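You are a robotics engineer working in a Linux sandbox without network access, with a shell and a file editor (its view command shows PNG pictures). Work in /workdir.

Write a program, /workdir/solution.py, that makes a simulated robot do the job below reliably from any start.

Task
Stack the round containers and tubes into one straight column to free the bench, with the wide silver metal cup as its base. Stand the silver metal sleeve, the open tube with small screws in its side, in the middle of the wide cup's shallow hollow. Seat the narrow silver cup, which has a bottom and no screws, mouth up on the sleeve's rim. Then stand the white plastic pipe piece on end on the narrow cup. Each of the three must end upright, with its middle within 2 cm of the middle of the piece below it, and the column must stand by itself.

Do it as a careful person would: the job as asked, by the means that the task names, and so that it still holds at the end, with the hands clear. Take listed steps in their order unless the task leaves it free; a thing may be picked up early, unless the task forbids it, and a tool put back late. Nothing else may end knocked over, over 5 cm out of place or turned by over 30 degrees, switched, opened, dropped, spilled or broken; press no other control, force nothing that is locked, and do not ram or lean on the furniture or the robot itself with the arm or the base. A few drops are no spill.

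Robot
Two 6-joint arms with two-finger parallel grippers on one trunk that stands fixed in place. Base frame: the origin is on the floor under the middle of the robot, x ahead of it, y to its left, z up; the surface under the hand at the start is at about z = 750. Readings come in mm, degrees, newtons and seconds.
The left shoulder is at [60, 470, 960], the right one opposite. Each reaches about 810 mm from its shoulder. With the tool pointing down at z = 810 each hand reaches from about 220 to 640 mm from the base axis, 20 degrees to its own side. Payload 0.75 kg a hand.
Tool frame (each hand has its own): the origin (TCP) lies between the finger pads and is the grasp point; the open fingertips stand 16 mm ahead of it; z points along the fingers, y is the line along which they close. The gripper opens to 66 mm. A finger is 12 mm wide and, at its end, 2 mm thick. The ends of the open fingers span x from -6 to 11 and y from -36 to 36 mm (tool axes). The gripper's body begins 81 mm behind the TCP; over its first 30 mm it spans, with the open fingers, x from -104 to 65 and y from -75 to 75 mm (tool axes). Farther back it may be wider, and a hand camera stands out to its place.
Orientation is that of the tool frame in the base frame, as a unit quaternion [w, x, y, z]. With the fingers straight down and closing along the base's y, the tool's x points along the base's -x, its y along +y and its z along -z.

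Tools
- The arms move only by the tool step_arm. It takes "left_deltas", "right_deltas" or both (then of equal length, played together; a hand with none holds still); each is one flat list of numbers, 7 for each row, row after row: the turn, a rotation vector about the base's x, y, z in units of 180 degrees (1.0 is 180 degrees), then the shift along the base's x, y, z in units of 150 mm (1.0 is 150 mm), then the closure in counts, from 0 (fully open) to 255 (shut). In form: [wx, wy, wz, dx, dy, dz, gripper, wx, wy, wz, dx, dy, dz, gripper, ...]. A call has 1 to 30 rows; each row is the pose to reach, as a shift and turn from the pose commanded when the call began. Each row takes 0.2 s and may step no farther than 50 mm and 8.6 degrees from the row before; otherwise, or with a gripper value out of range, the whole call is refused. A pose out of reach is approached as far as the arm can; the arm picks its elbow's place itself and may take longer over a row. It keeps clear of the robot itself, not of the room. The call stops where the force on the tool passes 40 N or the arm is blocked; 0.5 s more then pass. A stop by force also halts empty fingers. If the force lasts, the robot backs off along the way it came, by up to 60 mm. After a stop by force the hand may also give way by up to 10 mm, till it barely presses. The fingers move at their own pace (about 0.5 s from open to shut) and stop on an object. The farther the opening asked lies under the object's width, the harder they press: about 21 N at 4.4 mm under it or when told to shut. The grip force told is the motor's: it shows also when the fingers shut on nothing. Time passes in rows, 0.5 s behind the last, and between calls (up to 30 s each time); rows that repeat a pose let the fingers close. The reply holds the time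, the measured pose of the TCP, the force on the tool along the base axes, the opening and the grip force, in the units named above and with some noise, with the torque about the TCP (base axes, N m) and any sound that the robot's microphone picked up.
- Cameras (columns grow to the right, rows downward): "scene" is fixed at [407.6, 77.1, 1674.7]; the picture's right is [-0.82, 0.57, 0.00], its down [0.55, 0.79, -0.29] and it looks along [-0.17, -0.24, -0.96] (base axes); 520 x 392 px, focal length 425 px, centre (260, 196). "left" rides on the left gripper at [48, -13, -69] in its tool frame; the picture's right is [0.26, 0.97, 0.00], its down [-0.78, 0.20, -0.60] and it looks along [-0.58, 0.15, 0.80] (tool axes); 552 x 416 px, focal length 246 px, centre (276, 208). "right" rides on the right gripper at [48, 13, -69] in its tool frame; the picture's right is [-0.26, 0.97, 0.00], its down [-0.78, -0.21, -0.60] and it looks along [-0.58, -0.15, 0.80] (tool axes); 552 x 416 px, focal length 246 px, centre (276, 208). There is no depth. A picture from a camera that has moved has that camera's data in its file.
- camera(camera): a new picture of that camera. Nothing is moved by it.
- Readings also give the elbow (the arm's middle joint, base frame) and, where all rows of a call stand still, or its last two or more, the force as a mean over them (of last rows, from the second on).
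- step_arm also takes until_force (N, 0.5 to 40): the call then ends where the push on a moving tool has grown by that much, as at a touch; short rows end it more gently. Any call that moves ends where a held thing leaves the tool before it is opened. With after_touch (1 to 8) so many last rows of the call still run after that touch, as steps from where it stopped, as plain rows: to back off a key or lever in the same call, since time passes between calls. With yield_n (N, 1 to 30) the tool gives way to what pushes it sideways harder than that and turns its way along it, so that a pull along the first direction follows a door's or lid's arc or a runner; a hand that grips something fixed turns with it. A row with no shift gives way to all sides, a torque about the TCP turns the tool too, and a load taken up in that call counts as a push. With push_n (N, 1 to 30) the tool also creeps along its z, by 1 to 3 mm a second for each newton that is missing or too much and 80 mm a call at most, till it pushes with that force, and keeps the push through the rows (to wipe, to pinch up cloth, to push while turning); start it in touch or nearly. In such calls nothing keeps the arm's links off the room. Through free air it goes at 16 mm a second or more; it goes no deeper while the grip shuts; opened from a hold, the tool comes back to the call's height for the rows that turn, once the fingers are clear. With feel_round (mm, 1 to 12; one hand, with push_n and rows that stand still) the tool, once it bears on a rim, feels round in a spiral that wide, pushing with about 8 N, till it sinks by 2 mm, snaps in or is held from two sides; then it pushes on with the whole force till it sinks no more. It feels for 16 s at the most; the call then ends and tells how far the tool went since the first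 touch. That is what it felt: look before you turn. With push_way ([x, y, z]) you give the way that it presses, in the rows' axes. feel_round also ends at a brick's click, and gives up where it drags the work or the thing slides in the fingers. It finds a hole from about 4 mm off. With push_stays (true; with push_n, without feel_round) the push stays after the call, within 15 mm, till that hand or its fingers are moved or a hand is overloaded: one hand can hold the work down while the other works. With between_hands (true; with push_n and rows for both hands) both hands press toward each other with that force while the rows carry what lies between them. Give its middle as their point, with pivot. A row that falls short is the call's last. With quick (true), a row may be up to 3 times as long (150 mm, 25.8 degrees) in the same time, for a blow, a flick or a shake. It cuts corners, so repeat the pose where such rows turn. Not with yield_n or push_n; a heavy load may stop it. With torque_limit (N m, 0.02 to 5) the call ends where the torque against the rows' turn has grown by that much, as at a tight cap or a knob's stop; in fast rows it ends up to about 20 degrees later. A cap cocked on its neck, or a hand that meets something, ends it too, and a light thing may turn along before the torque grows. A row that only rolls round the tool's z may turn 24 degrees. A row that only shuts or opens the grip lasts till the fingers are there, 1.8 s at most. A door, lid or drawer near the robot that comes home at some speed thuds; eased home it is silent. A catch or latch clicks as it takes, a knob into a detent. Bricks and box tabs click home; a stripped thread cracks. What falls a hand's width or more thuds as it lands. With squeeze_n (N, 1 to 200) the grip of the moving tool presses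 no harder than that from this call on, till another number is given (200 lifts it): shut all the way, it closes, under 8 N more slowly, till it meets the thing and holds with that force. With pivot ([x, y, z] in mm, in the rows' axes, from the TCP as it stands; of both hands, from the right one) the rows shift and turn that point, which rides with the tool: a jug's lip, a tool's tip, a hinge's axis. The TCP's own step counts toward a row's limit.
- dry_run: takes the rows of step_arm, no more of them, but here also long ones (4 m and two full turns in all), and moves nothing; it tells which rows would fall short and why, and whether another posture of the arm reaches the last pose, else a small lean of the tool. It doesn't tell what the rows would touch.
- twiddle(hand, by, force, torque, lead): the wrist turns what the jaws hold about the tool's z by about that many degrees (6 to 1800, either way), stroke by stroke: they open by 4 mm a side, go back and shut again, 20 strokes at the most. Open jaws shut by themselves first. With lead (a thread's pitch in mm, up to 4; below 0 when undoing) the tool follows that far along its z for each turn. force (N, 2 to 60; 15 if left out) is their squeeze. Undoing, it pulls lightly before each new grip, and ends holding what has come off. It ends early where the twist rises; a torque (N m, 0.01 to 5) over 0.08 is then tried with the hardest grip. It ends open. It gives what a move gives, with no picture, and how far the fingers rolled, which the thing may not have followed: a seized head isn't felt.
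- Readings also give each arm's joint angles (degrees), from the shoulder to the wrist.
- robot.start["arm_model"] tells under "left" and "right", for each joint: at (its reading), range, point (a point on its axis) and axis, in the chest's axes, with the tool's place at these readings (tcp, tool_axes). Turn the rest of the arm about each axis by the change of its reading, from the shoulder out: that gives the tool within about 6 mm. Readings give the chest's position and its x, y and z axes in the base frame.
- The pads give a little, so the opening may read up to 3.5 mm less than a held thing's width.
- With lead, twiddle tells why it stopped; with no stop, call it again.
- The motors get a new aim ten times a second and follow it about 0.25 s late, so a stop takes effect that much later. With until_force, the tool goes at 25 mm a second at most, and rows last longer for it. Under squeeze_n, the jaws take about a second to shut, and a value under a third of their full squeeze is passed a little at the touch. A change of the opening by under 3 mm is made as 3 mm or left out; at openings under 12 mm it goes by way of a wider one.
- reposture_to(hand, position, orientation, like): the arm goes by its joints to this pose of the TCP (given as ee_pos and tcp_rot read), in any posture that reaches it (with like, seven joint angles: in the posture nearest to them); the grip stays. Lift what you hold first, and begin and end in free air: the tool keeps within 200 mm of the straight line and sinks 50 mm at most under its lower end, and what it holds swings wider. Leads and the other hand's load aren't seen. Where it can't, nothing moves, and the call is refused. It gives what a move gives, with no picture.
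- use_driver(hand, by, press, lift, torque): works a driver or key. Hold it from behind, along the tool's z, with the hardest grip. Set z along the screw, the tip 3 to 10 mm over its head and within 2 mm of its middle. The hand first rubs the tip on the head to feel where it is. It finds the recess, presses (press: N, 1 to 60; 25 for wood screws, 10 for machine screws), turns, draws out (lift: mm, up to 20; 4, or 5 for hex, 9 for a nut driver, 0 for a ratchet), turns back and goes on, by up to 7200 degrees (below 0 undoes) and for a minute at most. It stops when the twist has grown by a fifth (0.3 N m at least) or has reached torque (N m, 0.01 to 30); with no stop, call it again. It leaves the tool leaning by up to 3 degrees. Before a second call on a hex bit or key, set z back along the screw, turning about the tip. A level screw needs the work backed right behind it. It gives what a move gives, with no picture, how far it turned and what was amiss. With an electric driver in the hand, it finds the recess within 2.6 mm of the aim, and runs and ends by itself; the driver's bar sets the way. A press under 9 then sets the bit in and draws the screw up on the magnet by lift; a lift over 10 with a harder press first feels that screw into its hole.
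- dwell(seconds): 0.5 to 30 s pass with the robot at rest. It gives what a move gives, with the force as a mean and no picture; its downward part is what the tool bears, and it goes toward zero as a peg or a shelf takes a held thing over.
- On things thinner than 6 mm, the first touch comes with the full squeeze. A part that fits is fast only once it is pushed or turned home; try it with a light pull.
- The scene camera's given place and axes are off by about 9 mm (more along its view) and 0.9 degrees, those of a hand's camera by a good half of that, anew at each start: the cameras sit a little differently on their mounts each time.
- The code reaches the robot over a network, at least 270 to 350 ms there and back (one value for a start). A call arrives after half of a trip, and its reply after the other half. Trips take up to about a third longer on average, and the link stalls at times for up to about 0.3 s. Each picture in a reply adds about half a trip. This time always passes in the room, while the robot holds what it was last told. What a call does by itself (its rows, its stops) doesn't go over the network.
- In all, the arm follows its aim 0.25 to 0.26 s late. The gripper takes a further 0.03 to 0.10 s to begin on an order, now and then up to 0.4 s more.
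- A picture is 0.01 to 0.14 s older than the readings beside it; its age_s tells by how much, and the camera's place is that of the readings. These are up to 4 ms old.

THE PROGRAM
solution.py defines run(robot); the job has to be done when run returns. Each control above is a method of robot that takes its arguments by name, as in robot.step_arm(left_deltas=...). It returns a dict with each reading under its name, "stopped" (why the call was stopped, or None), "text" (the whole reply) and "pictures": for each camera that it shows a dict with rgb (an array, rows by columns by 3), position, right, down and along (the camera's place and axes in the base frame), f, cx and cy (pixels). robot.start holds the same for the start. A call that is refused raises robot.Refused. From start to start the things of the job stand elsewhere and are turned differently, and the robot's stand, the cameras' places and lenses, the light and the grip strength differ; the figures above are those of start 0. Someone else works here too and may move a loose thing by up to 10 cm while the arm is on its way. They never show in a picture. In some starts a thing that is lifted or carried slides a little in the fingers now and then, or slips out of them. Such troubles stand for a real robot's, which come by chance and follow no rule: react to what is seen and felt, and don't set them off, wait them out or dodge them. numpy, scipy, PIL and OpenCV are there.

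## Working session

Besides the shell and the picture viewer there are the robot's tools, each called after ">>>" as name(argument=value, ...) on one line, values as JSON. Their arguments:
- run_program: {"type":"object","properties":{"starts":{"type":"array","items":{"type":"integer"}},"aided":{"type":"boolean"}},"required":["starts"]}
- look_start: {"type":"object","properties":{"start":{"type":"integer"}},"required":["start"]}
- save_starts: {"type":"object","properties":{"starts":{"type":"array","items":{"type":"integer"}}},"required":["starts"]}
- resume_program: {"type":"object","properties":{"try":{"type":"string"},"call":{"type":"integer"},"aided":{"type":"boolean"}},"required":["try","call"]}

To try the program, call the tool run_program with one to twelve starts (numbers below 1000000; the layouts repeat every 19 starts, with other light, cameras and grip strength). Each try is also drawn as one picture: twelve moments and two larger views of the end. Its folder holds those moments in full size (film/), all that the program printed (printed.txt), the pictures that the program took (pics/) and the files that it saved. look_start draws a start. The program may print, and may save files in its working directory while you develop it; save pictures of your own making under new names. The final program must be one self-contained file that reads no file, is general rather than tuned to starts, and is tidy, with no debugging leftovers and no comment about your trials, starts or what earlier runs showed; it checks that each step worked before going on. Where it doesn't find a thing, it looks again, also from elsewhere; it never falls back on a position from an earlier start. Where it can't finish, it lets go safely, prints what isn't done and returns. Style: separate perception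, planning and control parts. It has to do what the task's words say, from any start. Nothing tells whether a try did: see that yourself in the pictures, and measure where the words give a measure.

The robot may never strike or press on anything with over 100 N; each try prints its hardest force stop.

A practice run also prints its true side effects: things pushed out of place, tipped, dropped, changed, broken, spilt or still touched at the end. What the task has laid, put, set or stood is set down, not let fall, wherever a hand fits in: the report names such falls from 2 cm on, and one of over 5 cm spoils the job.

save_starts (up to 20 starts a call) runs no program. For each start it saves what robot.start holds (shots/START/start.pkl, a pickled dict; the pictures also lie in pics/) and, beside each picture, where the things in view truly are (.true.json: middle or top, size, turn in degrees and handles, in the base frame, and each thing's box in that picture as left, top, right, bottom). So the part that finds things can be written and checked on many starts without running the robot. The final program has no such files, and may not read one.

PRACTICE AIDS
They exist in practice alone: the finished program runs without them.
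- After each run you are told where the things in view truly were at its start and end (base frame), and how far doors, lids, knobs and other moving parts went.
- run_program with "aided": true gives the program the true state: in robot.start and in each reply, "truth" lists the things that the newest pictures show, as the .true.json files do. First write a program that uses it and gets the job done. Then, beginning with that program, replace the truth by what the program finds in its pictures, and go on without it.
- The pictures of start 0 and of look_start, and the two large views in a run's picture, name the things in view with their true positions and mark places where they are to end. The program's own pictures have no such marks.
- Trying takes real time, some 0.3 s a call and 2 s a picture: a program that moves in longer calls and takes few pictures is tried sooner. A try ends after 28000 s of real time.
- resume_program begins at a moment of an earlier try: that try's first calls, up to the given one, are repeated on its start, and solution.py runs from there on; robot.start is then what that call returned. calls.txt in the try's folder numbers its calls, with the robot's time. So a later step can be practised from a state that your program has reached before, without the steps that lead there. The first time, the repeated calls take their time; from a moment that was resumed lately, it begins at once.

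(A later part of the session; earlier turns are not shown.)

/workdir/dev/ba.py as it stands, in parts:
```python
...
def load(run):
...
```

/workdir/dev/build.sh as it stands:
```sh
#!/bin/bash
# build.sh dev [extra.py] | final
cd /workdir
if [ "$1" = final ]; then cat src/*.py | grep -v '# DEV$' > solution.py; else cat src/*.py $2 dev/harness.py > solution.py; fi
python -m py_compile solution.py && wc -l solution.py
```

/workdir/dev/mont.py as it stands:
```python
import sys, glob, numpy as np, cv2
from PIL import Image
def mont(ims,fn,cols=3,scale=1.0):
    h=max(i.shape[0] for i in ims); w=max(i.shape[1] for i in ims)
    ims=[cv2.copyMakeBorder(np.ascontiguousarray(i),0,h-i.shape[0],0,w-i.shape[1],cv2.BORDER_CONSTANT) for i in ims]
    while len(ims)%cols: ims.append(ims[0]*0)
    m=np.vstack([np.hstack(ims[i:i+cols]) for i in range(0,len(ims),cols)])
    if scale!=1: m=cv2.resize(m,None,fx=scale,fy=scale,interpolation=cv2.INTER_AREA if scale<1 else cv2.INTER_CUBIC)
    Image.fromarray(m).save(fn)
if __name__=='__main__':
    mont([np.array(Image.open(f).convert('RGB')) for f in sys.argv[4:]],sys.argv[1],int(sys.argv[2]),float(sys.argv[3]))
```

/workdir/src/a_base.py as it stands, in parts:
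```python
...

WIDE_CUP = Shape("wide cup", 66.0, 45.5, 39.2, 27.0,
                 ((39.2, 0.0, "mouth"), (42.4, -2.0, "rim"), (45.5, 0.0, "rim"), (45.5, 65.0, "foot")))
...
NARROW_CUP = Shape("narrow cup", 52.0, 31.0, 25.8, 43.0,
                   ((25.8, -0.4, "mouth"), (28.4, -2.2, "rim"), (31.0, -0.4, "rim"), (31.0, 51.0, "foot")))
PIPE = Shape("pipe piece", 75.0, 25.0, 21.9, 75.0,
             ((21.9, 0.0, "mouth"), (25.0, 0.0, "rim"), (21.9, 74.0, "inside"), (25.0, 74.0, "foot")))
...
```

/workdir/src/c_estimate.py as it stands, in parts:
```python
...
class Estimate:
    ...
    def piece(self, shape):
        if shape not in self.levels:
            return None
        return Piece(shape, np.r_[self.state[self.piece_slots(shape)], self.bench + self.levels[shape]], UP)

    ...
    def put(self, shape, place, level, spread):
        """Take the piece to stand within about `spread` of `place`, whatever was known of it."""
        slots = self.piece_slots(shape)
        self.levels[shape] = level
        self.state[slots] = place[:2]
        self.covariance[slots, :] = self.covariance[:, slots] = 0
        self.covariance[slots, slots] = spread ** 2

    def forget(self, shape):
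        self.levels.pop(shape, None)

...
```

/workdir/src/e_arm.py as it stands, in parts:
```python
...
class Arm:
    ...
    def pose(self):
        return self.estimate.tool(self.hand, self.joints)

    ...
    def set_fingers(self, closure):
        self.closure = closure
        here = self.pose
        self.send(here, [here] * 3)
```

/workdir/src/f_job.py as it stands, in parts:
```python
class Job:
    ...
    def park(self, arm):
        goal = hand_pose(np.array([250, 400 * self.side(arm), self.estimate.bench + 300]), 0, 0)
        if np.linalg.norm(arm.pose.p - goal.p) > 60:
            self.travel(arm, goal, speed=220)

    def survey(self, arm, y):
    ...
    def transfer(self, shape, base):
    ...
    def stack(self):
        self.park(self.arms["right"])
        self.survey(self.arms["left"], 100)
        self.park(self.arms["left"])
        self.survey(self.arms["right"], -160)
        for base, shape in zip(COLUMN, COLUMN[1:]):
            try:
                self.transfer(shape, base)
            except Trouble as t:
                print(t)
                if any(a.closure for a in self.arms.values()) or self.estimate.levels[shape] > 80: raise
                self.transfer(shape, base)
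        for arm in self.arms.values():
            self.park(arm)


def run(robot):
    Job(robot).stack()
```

```bash
cd /workdir/runs/009_start0; tail -5 calls.txt | cut -c1-300; ls . film; python - <<'E'
import pickle
log=pickle.load(open('log.pkl','rb'))
for n,k,o in log[-3:]:
    print(o['text'][:900]); print([t for t in o['truth'] if 'narrow' in t['name']]); print('---')
E
python /workdir/dev/mont.py /workdir/dev/m.png 3 0.9 ov_003.png ov_006.png ov_021.png ov_026.png ov_028.png ov_032.png ov_039.png ov_043.png ov_050.png
```

```text
53 96.6 s step_arm
54 99.2 s step_arm
55 100.4 s step_arm
56 102.0 s step_arm
57 104.8 s step_arm
.:
calls.txt
film
film.png
log.pkl
ov_003.png
ov_006.png
ov_008.png
ov_010.png
ov_012.png
ov_014.png
ov_016.png
ov_019.png
ov_021.png
ov_026.png
ov_028.png
ov_032.png
ov_039.png
ov_043.png
ov_046.png
ov_048.png
ov_050.png
pics
printed.txt
solution.py
views.pkl

film:
00_0s.png
01_11s.png
02_21s.png
03_35s.png
04_41s.png
05_56s.png
06_61s.png
07_72s.png
08_79s.png
09_94s.png
10_99s.png
11_105s.png
clock: 100.4
left_ee_pos: [372.3, 152.6, 795.8]
left_tcp_rot: [0.128, 0.283, 0.949, -0.054]
left_wrist_force: [-7.6, 10.3, 4.8]
left_torque: [0.15, 0.25, 0.04]
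left_grip_width: 66.0
left_gripper_force: 0.0
left_joint angles: [46.3, 25.6, 0.0, 110.7, -4.0, 27.9, 16.3]
left_elbow: [187.0, 336.9, 1205.0]
right_ee_pos: [257.0, -407.7, 1063.8]
right_tcp_rot: [0.007, 0.017, 0.999, -0.028]
right_wrist_force: [4.4, 2.1, -1.2]
right_torque: [0.03, -0.15, -0.03]
right_grip_width: 65.5
right_gripper_force: 0.0
right_joint angles: [20.7, -28.7, 0.0, 116.5, -3.3, 92.6, 22.5]
right_elbow: [-26.1, -502.0, 1251.9]
left joints allow a turn about the tool's z of: [190.0, -160.0]
chest position: [0.3, -0.1, 960.0]
chest axes: [[1.0, 0.0, 0.0], [0.0, 1.0, 0.0], [0.0, 0.0, 1.0]]
[{'name': 'narrow metal cup', 'centre': [372.0, 149.0, 776.0], 'size': [62.0, 62.0, 52.0], 'yaw': -161.0, 'tilt': 0, 'foot_top_z': [750.0, 802.0]}]
---
clock: 102.0
left_ee_pos: [372.6, 151.2, 796.2]
left_tcp_rot: [0.129, 0.285, 0.948, -0.057]
left_wrist_force: [-4.3, 3.4, 5.2]
left_mean force: [-6.07, 6.25, 6.06]
left_torque: [0.51, 0.17, -0.03]
left_grip_width: 60.5
left_gripper_force: 20.4
left_joint angles: [46.3, 25.7, 0.0, 110.6, -3.4, 27.7, 15.5]
left_elbow: [187.0, 336.9, 1205.0]
right_ee_pos: [257.0, -407.7, 1063.9]
right_tcp_rot: [0.007, 0.017, 0.999, -0.028]
right_wrist_force: [3.4, 0.8, -1.7]
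right_mean force: [3.86, 2.13, -1.12]
right_torque: [0.0, -0.09, -0.01]
right_grip_width: 65.5
right_gripper_force: 0.0
right_joint angles: [20.7, -28.7, 0.0, 116.5, -3.3, 92.6, 22.5]
right_elbow: [-25.9, -502.9, 1251.7]
left joints allow a turn about the tool's z of: [190.0, -160.0]
chest position: [0.3, -0.1, 960.0]
chest axes: [[1.0, 0.0, 0.0], [0.0, 1.0, 0.0], [0.0, 0.0, 1.0]]
[{'name': 'narrow metal cup', 'centre': [373.0, 149.0, 776.0], 'size': [62.0, 62.0, 52.0], 'yaw': -161.0, 'tilt': 0, 'foot_top_z': [750.0, 802.0]}]
---
clock: 104.8
left_ee_pos: [370.3, 149.7, 865.1]
left_tcp_rot: [0.124, 0.284, 0.949, -0.057]
left_wrist_force: [-4.0, 6.7, -1.4]
left_torque: [-0.3, -0.17, 0.03]
left_grip_width: 0.0
left_gripper_force: 14.7
left_joint angles: [46.5, 17.3, 0.0, 107.6, -2.0, 39.6, 14.4]
left_elbow: [160.9, 364.1, 1229.1]
right_ee_pos: [256.9, -407.4, 1064.2]
right_tcp_rot: [0.007, 0.017, 0.999, -0.028]
right_wrist_force: [0.7, -1.6, -1.2]
right_torque: [0.12, 0.03, 0.03]
right_grip_width: 65.5
right_gripper_force: 0.1
right_joint angles: [20.8, -28.8, 0.0, 116.5, -3.3, 92.7, 22.6]
right_elbow: [-25.9, -502.9, 1251.7]
left joints allow a turn about the tool's z of: [190.0, -160.0]
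chest position: [0.3, -0.1, 960.0]
chest axes: [[1.0, 0.0, 0.0], [0.0, 1.0, 0.0], [0.0, 0.0, 1.0]]
stopped in row 7 (left hand): the held thing left the tool; the commanded pose is now the measured one
[{'name': 'narrow metal cup', 'centre': [366.0, 152.0, 776.0], 'size': [62.0, 62.0, 52.0], 'yaw': -161.0, 'tilt': 0, 'foot_top_z': [750.0, 802.0]}]
---
```

View /workdir/dev/m.png

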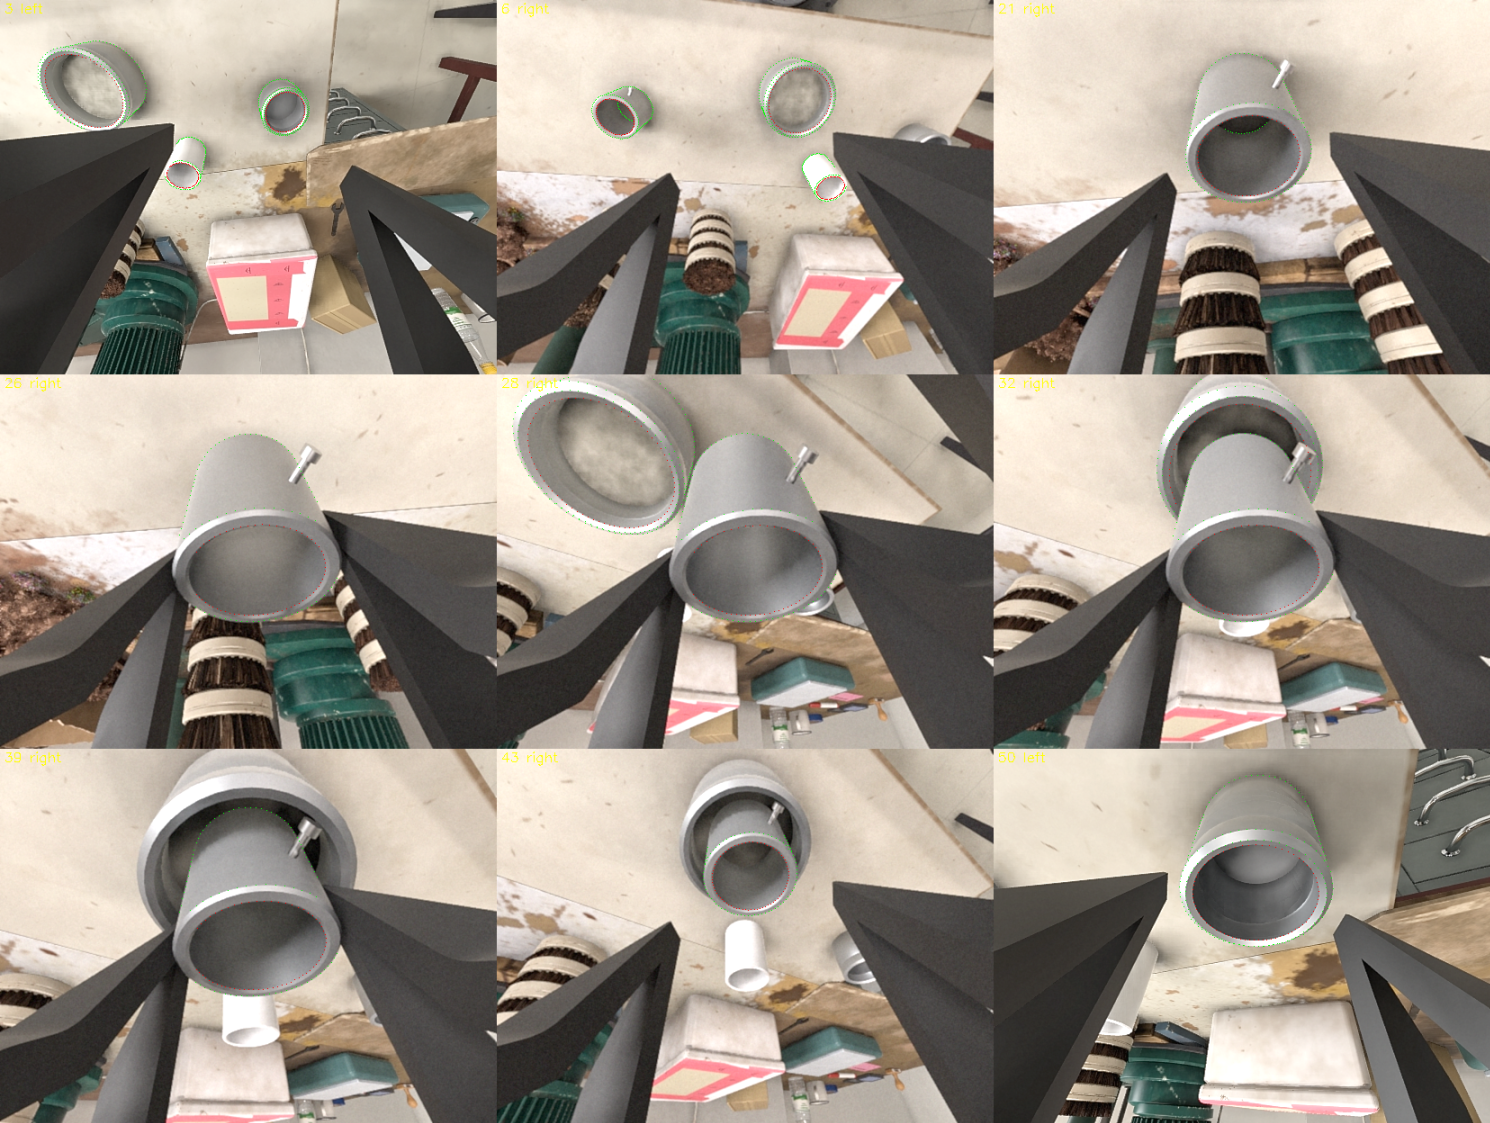

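```bash
cd /workdir; sed -i 's/66.0, 45.5, 39.2, 27.0,/66.0, 45.5, 39.2, 30.0,/' src/a_base.py; python - <<'E'
p='/workdir/src/f_job.py'
s=open(p).read()
i=s.index("            try:\n                self.transfer"); j=s.index("        for arm in self.arms.values():\n            self.park(arm)\n\n\ndef run")
s=s[:i]+'''            for attempt in range(4):
                try:
                    self.transfer(shape, base)
                    break
                except Trouble as t:
                    print(t)
                    for arm in self.arms.values():
                        if arm.closure and arm.width < 20:
                            arm.set_fingers(0)
                            self.estimate.put(shape, arm.pose.p, shape.height, 8)
                    if any(a.closure for a in self.arms.values()) or self.estimate.levels[shape] > 80: raise
'''+s[j:]
open(p,'w').write(s)
E
dev/build.sh dev
```

```text
1128 solution.py
```

>>> run_program(starts=[4], aided=true)

```text
start 4: the program ran to its end; ended at 89 s after 48 calls; force stops 0; side effects: cup small is still touched; picture: runs/010_start4/film.png
truly, at the start (base frame, mm): metal sleeve middle [360.0, -265.0, 781.0], turned 113.0 degrees; wide metal cup middle [289.0, -33.0, 783.0], turned -48.0 degrees; narrow metal cup middle [375.0, 169.0, 776.0], turned -85.0 degrees; pipe offcut middle [413.0, 46.0, 787.0], turned -136.0 degrees; trimmed brush middle [586.0, -134.0, 869.0], turned 21.0 degrees; trimmed brush middle [585.0, -135.0, 835.0], turned -16.0 degrees; rough brush middle [596.0, -319.0, 911.0], turned 60.0 degrees; trimmed brush middle [586.0, -137.0, 801.0], turned -53.0 degrees; rough brush middle [594.0, -320.0, 865.0], turned 10.0 degrees; trimmed brush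 middle [585.0, -138.0, 767.0], turned -90.0 degrees
truly, at the end (base frame, mm): metal sleeve middle [303.0, -276.0, 781.0], turned 113.0 degrees; wide metal cup middle [289.0, -33.0, 783.0], turned -48.0 degrees; narrow metal cup middle [333.0, -188.0, 865.0], turned -124.0 degrees; pipe offcut middle [413.0, 46.0, 787.0], turned -136.0 degrees; front set screw middle [335.0, -263.0, 790.0], turned to 0.0 degrees (shut 0.0, open 360.0); trimmed brush middle [586.0, -134.0, 869.0], turned 21.0 degrees; trimmed brush middle [585.0, -135.0, 835.0], turned -16.0 degrees; trimmed brush middle [586.0, -137.0, 801.0], turned -53.0 degrees; trimmed brush middle [585.0, -138.0, 767.0], turned -90.0 degrees; rough brush middle [594.0, -320.0, 865.0], turned 10.0 degrees; rough brush middle [596.0, -319.0, 911.0], turned 60.0 degrees; rough brush middle [592.0, -321.0, 819.0], turned -40.0 degrees; rough brush middle [589.0, -322.0, 773.0], turned -90.0 degrees; packing strip middle [699.0, -71.0, 758.0], turned -90.0 degrees; cardboard sheet middle [520.0, 473.0, 752.0], turned -90.0 degrees; fibre wad middle [581.0, -522.0, 755.0]
truly, parts that move: rear set screw turns from 0 (shut) to 360 (open) degrees: 0 at the start, 0 to 0 on the way, 0 at the end; front set screw turns from 0 (shut) to 360 (open) degrees: 0 at the start, 0 to 0 on the way, 0 at the end
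0.77 0.96] lead [-1.  1. -1.  1.  1. -1.]
   [28] settle r err [ 0.06 -0.42 -3.07] lead [ 1.   -0.91  1.   -1.   -1.    1.  ]
   [29] settle r err [-0.71 -1.4  -0.05] lead [ 1.   -1.   -0.36  0.78  1.   -0.07]
   [30] settle r err [-0.37 -2.26 -0.7 ] lead [-1.    0.93 -1.    1.    1.   -1.  ]
   [31] settle r err [-0.03 -0.9   0.19] lead [ 1.  1. -1. -1.  1.  1.]
   [32] fit narrow cup d=137 slack 4.0 top [378.8  166.28 801.92] shift [ 0.24  0.16 -0.03] lean [0.05 0.22] m0.91 b0.69 seen1.00
      absorb True [ 0.24  0.16 -0.03] [-0.22  0.05] chi2 0.2 -> [378.77 166.54 801.95]
   [33] settle r err [ 1.13  1.12 -1.63] lead [-1.  1. -1.  1.  1. -1.]
   [34] settle r err [ 0.55 -1.33 -1.39] lead [ 1. -1.  1. -1. -1.  1.]
   [35] fit narrow cup d=116 slack 4.0 top [378.9  166.61 802.28] shift [0.13 0.07 0.32] lean [0.02 0.14] m0.77 b0.59 seen1.00
      absorb True [0.13 0.07 0.32] [-0.14  0.02] chi2 0.3 -> [378.89 166.74 801.96]
   [35] settle r err [-1.76 -2.33  0.95] lead [ 1. -1.  1. -1. -1.  1.]
   [36] settle r err [-0.6  -0.62  0.82] lead [-1.  1. -1.  1. -1. -1.]
   [37] settle r err [ 0.03 -1.24  0.6 ] lead [-0.84  1.   -1.    1.    1.   -1.  ]
   [38] settle r err [ 0.73  0.4  -0.9 ] lead [ 0.95  1.    0.7  -1.   -1.    1.  ]
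   [39] settle r err [-0.25 -0.99 -1.71] lead [ 1.   -0.84  1.    1.    1.   -1.  ]
   [40] settle r err [-0.46  1.12  0.93] lead [-1. -1.  1. -1. -1.  1.]
   [41] settle r err [ 1.    1.33 -0.63] lead [-1.  1. -1.  1.  1. -1.]
   [42] settle r err [-0.64  0.77 -4.08] lead [-0.52 -1.    1.    1.   -1.    0.96]
   [43] settle r err [ 0.41 -0.99  0.16] lead [ 1. -1.  1. -1.  1.  1.]
width 60.8
   [46] fit narrow cup d=90 slack 6.0 top [378.49 166.69 885.38] shift [ 1.03  0.53 -1.25] lean [0.14 0.59] m0.60 b0.75 seen1.00
   [48] fit narrow cup d=90 slack 6.0 top [ 334.72 -190.37  891.97] shift [-0.1  -0.03 -0.07] lean [-0.48  0.05] m0.48 b0.73 seen1.00
   [48] fit sleeve d=162 slack 7.6 top [ 354.65 -270.91  819.53] shift [-5.22 -4.39  7.57] lean [-0.1   0.18] m0.14 b0.14 seen1.00
base not seen
Traceback (most recent call last):
  File "solution.py", line 1125, in run
    try: _run(_spy)
         ~~~~^^^^^^
  File "solution.py", line 1047, in run
    Job(robot).stack()
    ~~~~~~~~~~~~~~~~^^
  File "solution.py", line 1033, in stack
    self.transfer(shape, base)
    ~~~~~~~~~~~~~^^^^^^^^^^^^^
  File "solution.py", line 1002, in transfer
    raise Trouble("base not seen")
<run_path>.Trouble: base not seen

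calls 48 clock 88.1 cpu 13
```

```bash
cd /workdir; grep -v -e absorb -e settle runs/010_start4/printed.txt | cut -c1-170
```

```text
   [3] identified pipe piece [403.39  43.58 817.72] m1.02 b0.84 seen1.00 ('off', array([-11.08,  -2.71,  -6.75]))
   [3] identified wide cup [274.5  -30.02 817.53] m0.82 b0.80 seen1.00 ('off', array([-15.66,   2.98,   1.55]))
   [3] identified narrow cup [366.66 168.12 800.86] m0.89 b0.49 seen1.00 ('off', array([-9.49, -0.76, -1.12]))
   [6] identified sleeve [ 358.88 -266.22  812.24] m1.03 b0.69 seen1.00 ('off', array([-0.83, -1.2 ,  0.24]))
   [6] identified wide cup [288.28 -34.01 815.11] m0.62 b0.89 seen1.00 ('off', array([-0.79, -1.17, -0.89]))
   [8] fit sleeve d=154 slack 13.0 top [ 358.74 -264.28  812.08] shift [ 1.38 -0.03  0.06] lean [-0.17 -0.33] m0.93 b0.81 seen1.00
Transfer(hand='right', tilt=np.float64(0.17453292519943295), pick_heading=np.float64(0.6030532171142554), place_heading=np.float64(0.9197824738493043), level=np.float64(8
   TRUTH moved metal sleeve [360.0, -265.0, 781.0] [303.0, -276.0, 781.0] 0
   [10] fit sleeve d=122 slack 4.0 top [ 355.36 -266.25  812.54] shift [-2.85 -1.6   0.6 ] lean [-0.1   0.61] m0.03 b0.07 seen1.00
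the sleeve is not where it was
   [14] fit sleeve d=155 slack 4.0 top [ 357.33 -266.6   809.37] shift [-0.88 -1.96 -2.57] lean [-0.01  0.5 ] m0.03 b0.06 seen1.00
the sleeve is not where it was
   [18] fit sleeve d=155 slack 4.0 top [ 361.41 -268.01  811.95] shift [ 3.2  -3.36  0.01] lean [-0.02 -0.23] m0.05 b0.04 seen1.00
the sleeve is not where it was
   [22] fit sleeve d=156 slack 4.0 top [ 360.29 -267.72  811.79] shift [ 2.08 -3.08 -0.15] lean [-0.07  0.63] m0.04 b0.04 seen1.00
the sleeve is not where it was
   [26] fit narrow cup d=159 slack 25.1 top [373.86 168.26 801.27] shift [-7.18  3.26 -0.67] lean [-0.09  0.36] m1.00 b0.75 seen1.00
Transfer(hand='right', tilt=np.float64(0.7853981633974483), pick_heading=np.float64(0.757446966410489), place_heading=np.float64(0.07279545061974713), level=np.float64(86
   [32] fit narrow cup d=137 slack 4.0 top [378.8  166.28 801.92] shift [ 0.24  0.16 -0.03] lean [0.05 0.22] m0.91 b0.69 seen1.00
   [35] fit narrow cup d=116 slack 4.0 top [378.9  166.61 802.28] shift [0.13 0.07 0.32] lean [0.02 0.14] m0.77 b0.59 seen1.00
width 60.8
   [46] fit narrow cup d=90 slack 6.0 top [378.49 166.69 885.38] shift [ 1.03  0.53 -1.25] lean [0.14 0.59] m0.60 b0.75 seen1.00
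   [48] fit narrow cup d=90 slack 6.0 top [ 334.72 -190.37  891.97] shift [-0.1  -0.03 -0.07] lean [-0.48  0.05] m0.48 b0.73 seen1.00
   [48] fit sleeve d=162 slack 7.6 top [ 354.65 -270.91  819.53] shift [-5.22 -4.39  7.57] lean [-0.1   0.18] m0.14 b0.14 seen1.00
base not seen
Traceback (most recent call last):
  File "solution.py", line 1125, in run
    try: _run(_spy)
         ~~~~^^^^^^
  File "solution.py", line 1047, in run
    Job(robot).stack()
    ~~~~~~~~~~~~~~~~^^
  File "solution.py", line 1033, in stack
    self.transfer(shape, base)
    ~~~~~~~~~~~~~^^^^^^^^^^^^^
  File "solution.py", line 1002, in transfer
    raise Trouble("base not seen")
<run_path>.Trouble: base not seen

calls 48 clock 88.1 cpu 13
```

```bash
cd /workdir; cat > dev/x_pipe.py <<'E'

def _stack(self):
    for attempt in range(4):
        try:
            self.estimate.forget(PIPE)
            self.park(self.arms["right"])
            self.survey(self.arms["left"], 80)
            if self.estimate.piece(PIPE) is None or self.estimate.piece(NARROW_CUP) is None: self.survey(self.arms["left"], 20)
            self.transfer(PIPE, NARROW_CUP)
            break
        except Trouble as t:
            print(t)
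            for arm in self.arms.values():
                if arm.closure and arm.width < 20: arm.set_fingers(0)
            if any(a.closure for a in self.arms.values()): raise
Job.stack=_stack
E
dev/build.sh dev dev/x_pipe.py
```

```text
1144 solution.py
```

>>> run_program(starts=[0,4], aided=true)

```text
start 0: the program ran to its end; ended at 65 s after 42 calls; force stops 0; side effects: none; picture: runs/011_start0/film.png
truly, at the start (base frame, mm): metal sleeve middle [354.0, -311.0, 781.0], turned -118.0 degrees; wide metal cup middle [314.0, -79.0, 783.0], turned -104.0 degrees; narrow metal cup middle [372.0, 149.0, 776.0], turned -161.0 degrees; pipe offcut middle [434.0, -2.0, 787.0], turned -21.0 degrees; rough brush middle [596.0, -369.0, 911.0], turned 60.0 degrees; rough brush middle [594.0, -370.0, 865.0], turned 10.0 degrees; rear set screw middle [385.0, -328.0, 790.0], turned to 0.0 degrees (shut 0.0, open 360.0); trimmed brush middle [586.0, -184.0, 869.0], turned 21.0 degrees; trimmed brush middle [585.0, -185.0, 835.0], turned -16.0 degrees; rough brush middle [592.0, -371.0, 819.0], turned -40.0 degrees; trimmed brush middle [586.0, -187.0, 801.0], turned -53.0 degrees; rough brush middle [589.0, -372.0, 773.0], turned -90.0 degrees; trimmed brush middle [585.0, -188.0, 767.0], turned -90.0 degrees; dark fibre wad middle [785.0, -455.0, 1001.0]; rough brush middle [768.0, -542.0, 1013.0], turned -70.0 degrees; fibre wad middle [663.0, -519.0, 779.0]
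truly, at the end (base frame, mm): metal sleeve middle [354.0, -311.0, 781.0], turned -118.0 degrees; wide metal cup middle [314.0, -79.0, 783.0], turned -104.0 degrees; narrow metal cup middle [372.0, 148.0, 776.0], turned -159.0 degrees; pipe offcut middle [362.0, 150.0, 833.0], turned -13.0 degrees; front set screw middle [323.0, -294.0, 790.0], turned to 0.0 degrees (shut 0.0, open 360.0); rough brush middle [596.0, -369.0, 911.0], turned 60.0 degrees; trimmed brush middle [586.0, -184.0, 869.0], turned 21.0 degrees; rough brush middle [594.0, -370.0, 865.0], turned 10.0 degrees; trimmed brush middle [585.0, -185.0, 835.0], turned -16.0 degrees; trimmed brush middle [586.0, -187.0, 801.0], turned -53.0 degrees; rough brush middle [592.0, -371.0, 819.0], turned -40.0 degrees; trimmed brush middle [585.0, -188.0, 767.0], turned -90.0 degrees; rough brush middle [589.0, -372.0, 773.0], turned -90.0 degrees
truly, parts that move: rear set screw turns from 0 (shut) to 360 (open) degrees: 0 at the start, 0 to 0 on the way, 0 at the end; front set screw turns from 0 (shut) to 360 (open) degrees: 0 at the start, 0 to 0 on the way, 0 at the end
0.05 -0.13] chi2 0.5 -> [371.03 155.87 802.21]
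   [22] settle l err [-1.31 -1.05 19.76] lead [-1. -1.  1.  1. -1. -1.]
   [23] settle l err [ 1.04 -0.01  2.07] lead [-1.  1.  1. -1. -1.  1.]
   [24] settle l err [0.25 0.59 0.09] lead [ 1.  1.  1. -1. -1.  1.]
   [25] fit pipe piece d=67 slack 6.0 top [371.38 156.93 885.  ] shift [-0.01  0.03 -0.  ] lean [ 0.09 -0.02] m0.81 b0.77 seen0.78
   [25] fit narrow cup d=132 slack 4.0 top [371.18 155.61 802.07] shift [ 0.14 -0.27 -0.15] lean [0.2  0.13] m1.02 b0.86 seen0.33
      absorb True [ 0.14 -0.27 -0.15] [-0.13  0.2 ] chi2 0.3 -> [371.26 155.83 802.2 ]
   [25] settle l err [0.2  1.26 0.73] lead [ 1.  1.  1. -1. -1.  1.]
   [26] settle l err [-0.34 -0.62  0.73] lead [ 1.  1. -1. -1. -1.  1.]
   [27] settle l err [-1.09  0.84 -1.58] lead [-1.  1.  1. -1. -1.  1.]
   [28] settle l err [-0.26  0.02 -0.56] lead [ 0.68  1.   -1.   -1.    1.    1.  ]
down 0.0 [ 0.4 -0.6  1.8] [ 0.5 -0.4  6.5]
down 3.0 [ 2.3 -1.7 -0.6] [ 0.2 -1.7 13. ]
down 6.0 [ 0.8 -2.5 -2.3] [ 5.9 -5.5 17.8]
   [32] fit pipe piece d=65 slack 6.0 top [369.83 155.24 876.51] shift [-2.09  0.87  1.65] lean [-1.5   0.38] m0.78 b0.55 seen0.76
   [36] fit pipe piece d=127 slack 17.8 top [355.34 156.43 865.95] shift [-14.49   1.18 -10.56] lean [-0.37 -0.12] m0.37 b0.40 seen1.00
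   [38] identified wide cup [316.26 -74.31 816.62] m0.85 b0.89 seen1.00 ('off', array([2.19, 4.64, 0.62]))
the pipe piece is not where it was
   [40] identified wide cup [316.24 -73.52 816.44] m0.90 b0.85 seen0.79 ('off', array([2.25, 5.56, 0.44]))
      absorb True [-0.77  0.23  0.23] [ 0.14 -0.01] chi2 0.2 -> [316.97 -73.52 816.16]
   [42] identified wide cup [316.87 -73.11 816.5 ] m0.93 b0.81 seen0.94 ('off', array([2.83, 5.86, 0.5 ]))
      absorb True [-0.1   0.41  0.34] [-0.06  0.07] chi2 0.1 -> [316.93 -73.42 816.1 ]
Traceback (most recent call last):
  File "solution.py", line 1141, in run
    try: _run(_spy)
         ~~~~^^^^^^
  File "solution.py", line 1047, in run
    Job(robot).stack()
    ~~~~~~~~~~~~~~~~^^
  File "solution.py", line 1056, in _stack
    self.transfer(PIPE, NARROW_CUP)
    ~~~~~~~~~~~~~^^^^^^^^^^^^^^^^^^
  File "solution.py", line 965, in transfer
    plan = self.planner.transfer(self.estimate.piece(shape), self.seat(base))
  File "solution.py", line 716, in transfer
    others = self.estimate.pieces(but=piece.shape)
                                      ^^^^^^^^^^^
AttributeError: 'NoneType' object has no attribute 'shape'

calls 42 clock 64.7 cpu 9

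start 4: the program ran to its end; ended at 76 s after 48 calls; force stops 0; side effects: none; picture: runs/011_start4/film.png
truly, at the start (base frame, mm): metal sleeve middle [360.0, -265.0, 781.0], turned 113.0 degrees; wide metal cup middle [289.0, -33.0, 783.0], turned -48.0 degrees; narrow metal cup middle [375.0, 169.0, 776.0], turned -85.0 degrees; pipe offcut middle [413.0, 46.0, 787.0], turned -136.0 degrees; trimmed brush middle [586.0, -134.0, 869.0], turned 21.0 degrees; trimmed brush middle [585.0, -135.0, 835.0], turned -16.0 degrees; rough brush middle [596.0, -319.0, 911.0], turned 60.0 degrees; trimmed brush middle [586.0, -137.0, 801.0], turned -53.0 degrees; rough brush middle [594.0, -320.0, 865.0], turned 10.0 degrees; trimmed brush middle [585.0, -138.0, 767.0], turned -90.0 degrees
truly, at the end (base frame, mm): metal sleeve middle [360.0, -265.0, 781.0], turned 113.0 degrees; wide metal cup middle [289.0, -33.0, 783.0], turned -48.0 degrees; narrow metal cup middle [377.0, 168.0, 776.0], turned -85.0 degrees; pipe offcut middle [377.0, 168.0, 793.0], turned -131.0 degrees; rear set screw middle [328.0, -279.0, 790.0], turned to 0.0 degrees (shut 0.0, open 360.0); small spanner middle [649.0, 318.0, 752.0], turned -89.0 degrees; cardboard sheet middle [520.0, 473.0, 752.0], turned -90.0 degrees; trimmed brush middle [586.0, -134.0, 869.0], turned 21.0 degrees; rough brush middle [596.0, -319.0, 911.0], turned 60.0 degrees; trimmed brush middle [585.0, -135.0, 835.0], turned -16.0 degrees; trimmed brush middle [586.0, -137.0, 801.0], turned -53.0 degrees; rough brush middle [594.0, -320.0, 865.0], turned 10.0 degrees; foam box lid middle [764.0, 137.0, 851.0], turned -92.0 degrees; trimmed brush middle [585.0, -138.0, 767.0],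 turned -90.0 degrees; foam box middle [764.0, 137.0, 797.0], turned -92.0 degrees; rough brush middle [592.0, -321.0, 819.0], turned -40.0 degrees
truly, parts that move: rear set screw turns from 0 (shut) to 360 (open) degrees: 0 at the start, 0 to 0 on the way, 0 at the end
 [-0.33  0.01] m0.78 b0.70 seen0.82
   [21] fit narrow cup d=139 slack 4.0 top [378.9  173.84 801.75] shift [-0.1  -0.11 -0.07] lean [0.01 0.02] m0.98 b0.74 seen0.42
      absorb True [-0.1  -0.11 -0.07] [-0.02  0.01] chi2 0.0 -> [379.11 173.72 801.79]
   [21] settle l err [1.27 0.46 0.88] lead [-1.  1.  1. -1. -1.  1.]
   [22] settle l err [-1.27  0.41 -0.62] lead [ 0.81  1.   -1.    1.    1.   -1.  ]
   [23] settle l err [ 0.85 -0.51  0.44] lead [ 0.68  1.   -1.   -1.   -1.    1.  ]
   [24] settle l err [ 0.06 -0.95 -0.25] lead [-0.83  1.   -0.85  1.    1.   -1.  ]
   [25] settle l err [-2.09 -0.11 -0.93] lead [-1.   -0.8   0.83  1.    1.   -1.  ]
   [26] settle l err [ 1.38 -0.07 -0.04] lead [-1. -1.  1. -1. -1.  1.]
down 0.0 [-0.5 -0.2  0.6] [ 1.5 -1.9  6.4]
down 3.0 [ 0.3 -0.9 -1.2] [ 0.1 -2.3  9. ]
   TRUTH moved narrow metal cup [375.0, 169.0, 776.0] [372.0, 172.0, 776.0] 0
down 6.0 [-0.6  0.4 -8. ] [ 2.  -2.2  7.1]
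down 9.0 [ 0.  0. -9.] [-9.8  7.5  0.7]
down 12.0 [ -0.5   1.  -12.3] [ 3.  -1.8  6.6]
down 15.0 [ -0.8   0.4 -15. ] [ 1.3 -2.4  7. ]
   TRUTH moved narrow metal cup [372.0, 172.0, 776.0] [374.0, 170.0, 776.0] 0
down 18.0 [  1.1  -1.6 -17. ] [-10.9   9.8   2. ]
down 21.0 [  0.7  -1.1 -18.9] [ 3.2 -2.1  7.9]
   TRUTH moved narrow metal cup [374.0, 170.0, 776.0] [372.0, 171.0, 776.0] 0
down 24.0 [ -1.7   0.6 -26.1] [ 1.5 -1.6  7.1]
   TRUTH moved narrow metal cup [372.0, 171.0, 776.0] [375.0, 170.0, 776.0] 0
down 27.0 [  0.7   0.6 -28.4] [-9.3 10.2  2.1]
down 30.0 [  0.1  -0.5 -29.2] [ 0.1 -1.3  5.9]
down 33.0 [ -0.    0.5 -33. ] [ 2.2 -1.8  6.4]
down 36.0 [  0.3   0.3 -35.6] [-8.9 10.2  2.6]
down 39.0 [ -0.2  -0.5 -38.3] [ 1.7 -2.1  6.9]
   TRUTH moved pipe offcut [374.0, 169.0, 802.0] [374.0, 169.0, 798.0] 1
down 42.0 [ -1.   -0.1 -42.2] [ 2.7 -3.3  6.6]
   TRUTH moved pipe offcut [374.0, 169.0, 798.0] [374.0, 170.0, 794.0] 1
down 45.0 [ -0.7   0.  -45.9] [ 1.9 -1.9  7. ]
   TRUTH moved narrow metal cup [374.0, 170.0, 776.0] [376.0, 168.0, 776.0] 0
   TRUTH moved pipe offcut [374.0, 170.0, 794.0] [377.0, 168.0, 794.0] 1
down 48.0 [  1.8  -1.6 -46.2] [-10.8   8.5   3.9]
   [44] fit pipe piece d=76 slack 6.0 top [382.36 171.55 830.01] shift [ 1.   -0.4  -0.45] lean [ 0.28 -0.76] m0.73 b0.32 seen0.81
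   [48] fit pipe piece d=141 slack 18.6 top [380.49 172.41 830.05] shift [-1.87  0.86  0.04] lean [ 0.11 -0.11] m0.88 b0.77 seen1.00
      absorb True [-1.87  0.86  0.04] [0.11 0.11] chi2 0.3 -> [381.49 172.26 830.02]
calls 48 clock 75.6 cpu 5
```

```bash
cd /workdir; for d in runs/011*; do echo $d; grep -v -e absorb $d/printed.txt | cut -c1-170 | sed -n '/^width/,$p'; done
```

```text
runs/011_start0
width 48.5
   [19] fit pipe piece d=67 slack 6.0 top [433.31   6.79 904.03] shift [0.1  0.11 0.05] lean [0.56 0.29] m0.82 b0.66 seen0.78
   [21] fit pipe piece d=67 slack 6.0 top [325.6   91.79 905.37] shift [ 0.01  0.02 -0.04] lean [-0.17 -0.46] m0.80 b0.81 seen0.78
   [21] fit narrow cup d=177 slack 4.6 top [370.88 156.55 802.14] shift [0.26 0.76 0.17] lean [-0.13  0.05] m0.83 b0.84 seen1.00
   [22] settle l err [-1.31 -1.05 19.76] lead [-1. -1.  1.  1. -1. -1.]
   [23] settle l err [ 1.04 -0.01  2.07] lead [-1.  1.  1. -1. -1.  1.]
   [24] settle l err [0.25 0.59 0.09] lead [ 1.  1.  1. -1. -1.  1.]
   [25] fit pipe piece d=67 slack 6.0 top [371.38 156.93 885.  ] shift [-0.01  0.03 -0.  ] lean [ 0.09 -0.02] m0.81 b0.77 seen0.78
   [25] fit narrow cup d=132 slack 4.0 top [371.18 155.61 802.07] shift [ 0.14 -0.27 -0.15] lean [0.2  0.13] m1.02 b0.86 seen0.33
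   [25] settle l err [0.2  1.26 0.73] lead [ 1.  1.  1. -1. -1.  1.]
   [26] settle l err [-0.34 -0.62  0.73] lead [ 1.  1. -1. -1. -1.  1.]
   [27] settle l err [-1.09  0.84 -1.58] lead [-1.  1.  1. -1. -1.  1.]
   [28] settle l err [-0.26  0.02 -0.56] lead [ 0.68  1.   -1.   -1.    1.    1.  ]
down 0.0 [ 0.4 -0.6  1.8] [ 0.5 -0.4  6.5]
down 3.0 [ 2.3 -1.7 -0.6] [ 0.2 -1.7 13. ]
down 6.0 [ 0.8 -2.5 -2.3] [ 5.9 -5.5 17.8]
   [32] fit pipe piece d=65 slack 6.0 top [369.83 155.24 876.51] shift [-2.09  0.87  1.65] lean [-1.5   0.38] m0.78 b0.55 seen0.76
   [36] fit pipe piece d=127 slack 17.8 top [355.34 156.43 865.95] shift [-14.49   1.18 -10.56] lean [-0.37 -0.12] m0.37 b0.40 seen1.00
   [38] identified wide cup [316.26 -74.31 816.62] m0.85 b0.89 seen1.00 ('off', array([2.19, 4.64, 0.62]))
the pipe piece is not where it was
   [40] identified wide cup [316.24 -73.52 816.44] m0.90 b0.85 seen0.79 ('off', array([2.25, 5.56, 0.44]))
   [42] identified wide cup [316.87 -73.11 816.5 ] m0.93 b0.81 seen0.94 ('off', array([2.83, 5.86, 0.5 ]))
Traceback (most recent call last):
  File "solution.py", line 1141, in run
    try: _run(_spy)
         ~~~~^^^^^^
  File "solution.py", line 1047, in run
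    Job(robot).stack()
    ~~~~~~~~~~~~~~~~^^
  File "solution.py", line 1056, in _stack
    self.transfer(PIPE, NARROW_CUP)
    ~~~~~~~~~~~~~^^^^^^^^^^^^^^^^^^
  File "solution.py", line 965, in transfer
    plan = self.planner.transfer(self.estimate.piece(shape), self.seat(base))
  File "solution.py", line 716, in transfer
    others = self.estimate.pieces(but=piece.shape)
                                      ^^^^^^^^^^^
AttributeError: 'NoneType' object has no attribute 'shape'

calls 42 clock 64.7 cpu 9
runs/011_start4
width 48.7
   [16] fit pipe piece d=75 slack 6.0 top [419.63  51.74 903.86] shift [-0.36  0.48 -0.17] lean [0.14 0.01] m0.79 b0.64 seen0.82
   [18] fit pipe piece d=75 slack 6.0 top [334.62 106.69 904.43] shift [-0.02  0.03 -0.01] lean [0.21 0.14] m0.74 b0.70 seen0.82
   [18] fit narrow cup d=183 slack 4.0 top [379.52 173.56 801.88] shift [ 0.34 -0.14  0.04] lean [-0.04  0.03] m0.76 b0.66 seen1.00
   [19] settle l err [-0.32 -0.78 20.17] lead [-1. -1.  1.  1. -1. -1.]
   [20] settle l err [ 0.78  0.47 -0.2 ] lead [-1.  1.  1. -1. -1.  1.]
   [21] fit pipe piece d=75 slack 6.0 top [380.02 174.32 884.69] shift [-0.06  0.01  0.05] lean [-0.33  0.01] m0.78 b0.70 seen0.82
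   [21] fit narrow cup d=139 slack 4.0 top [378.9  173.84 801.75] shift [-0.1  -0.11 -0.07] lean [0.01 0.02] m0.98 b0.74 seen0.42
   [21] settle l err [1.27 0.46 0.88] lead [-1.  1.  1. -1. -1.  1.]
   [22] settle l err [-1.27  0.41 -0.62] lead [ 0.81  1.   -1.    1.    1.   -1.  ]
   [23] settle l err [ 0.85 -0.51  0.44] lead [ 0.68  1.   -1.   -1.   -1.    1.  ]
   [24] settle l err [ 0.06 -0.95 -0.25] lead [-0.83  1.   -0.85  1.    1.   -1.  ]
   [25] settle l err [-2.09 -0.11 -0.93] lead [-1.   -0.8   0.83  1.    1.   -1.  ]
   [26] settle l err [ 1.38 -0.07 -0.04] lead [-1. -1.  1. -1. -1.  1.]
down 0.0 [-0.5 -0.2  0.6] [ 1.5 -1.9  6.4]
down 3.0 [ 0.3 -0.9 -1.2] [ 0.1 -2.3  9. ]
   TRUTH moved narrow metal cup [375.0, 169.0, 776.0] [372.0, 172.0, 776.0] 0
down 6.0 [-0.6  0.4 -8. ] [ 2.  -2.2  7.1]
down 9.0 [ 0.  0. -9.] [-9.8  7.5  0.7]
down 12.0 [ -0.5   1.  -12.3] [ 3.  -1.8  6.6]
down 15.0 [ -0.8   0.4 -15. ] [ 1.3 -2.4  7. ]
   TRUTH moved narrow metal cup [372.0, 172.0, 776.0] [374.0, 170.0, 776.0] 0
down 18.0 [  1.1  -1.6 -17. ] [-10.9   9.8   2. ]
down 21.0 [  0.7  -1.1 -18.9] [ 3.2 -2.1  7.9]
   TRUTH moved narrow metal cup [374.0, 170.0, 776.0] [372.0, 171.0, 776.0] 0
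down 24.0 [ -1.7   0.6 -26.1] [ 1.5 -1.6  7.1]
   TRUTH moved narrow metal cup [372.0, 171.0, 776.0] [375.0, 170.0, 776.0] 0
down 27.0 [  0.7   0.6 -28.4] [-9.3 10.2  2.1]
down 30.0 [  0.1  -0.5 -29.2] [ 0.1 -1.3  5.9]
down 33.0 [ -0.    0.5 -33. ] [ 2.2 -1.8  6.4]
down 36.0 [  0.3   0.3 -35.6] [-8.9 10.2  2.6]
down 39.0 [ -0.2  -0.5 -38.3] [ 1.7 -2.1  6.9]
   TRUTH moved pipe offcut [374.0, 169.0, 802.0] [374.0, 169.0, 798.0] 1
down 42.0 [ -1.   -0.1 -42.2] [ 2.7 -3.3  6.6]
   TRUTH moved pipe offcut [374.0, 169.0, 798.0] [374.0, 170.0, 794.0] 1
down 45.0 [ -0.7   0.  -45.9] [ 1.9 -1.9  7. ]
   TRUTH moved narrow metal cup [374.0, 170.0, 776.0] [376.0, 168.0, 776.0] 0
   TRUTH moved pipe offcut [374.0, 170.0, 794.0] [377.0, 168.0, 794.0] 1
down 48.0 [  1.8  -1.6 -46.2] [-10.8   8.5   3.9]
   [44] fit pipe piece d=76 slack 6.0 top [382.36 171.55 830.01] shift [ 1.   -0.4  -0.45] lean [ 0.28 -0.76] m0.73 b0.32 seen0.81
   [48] fit pipe piece d=141 slack 18.6 top [380.49 172.41 830.05] shift [-1.87  0.86  0.04] lean [ 0.11 -0.11] m0.88 b0.77 seen1.00
calls 48 clock 75.6 cpu 5
```

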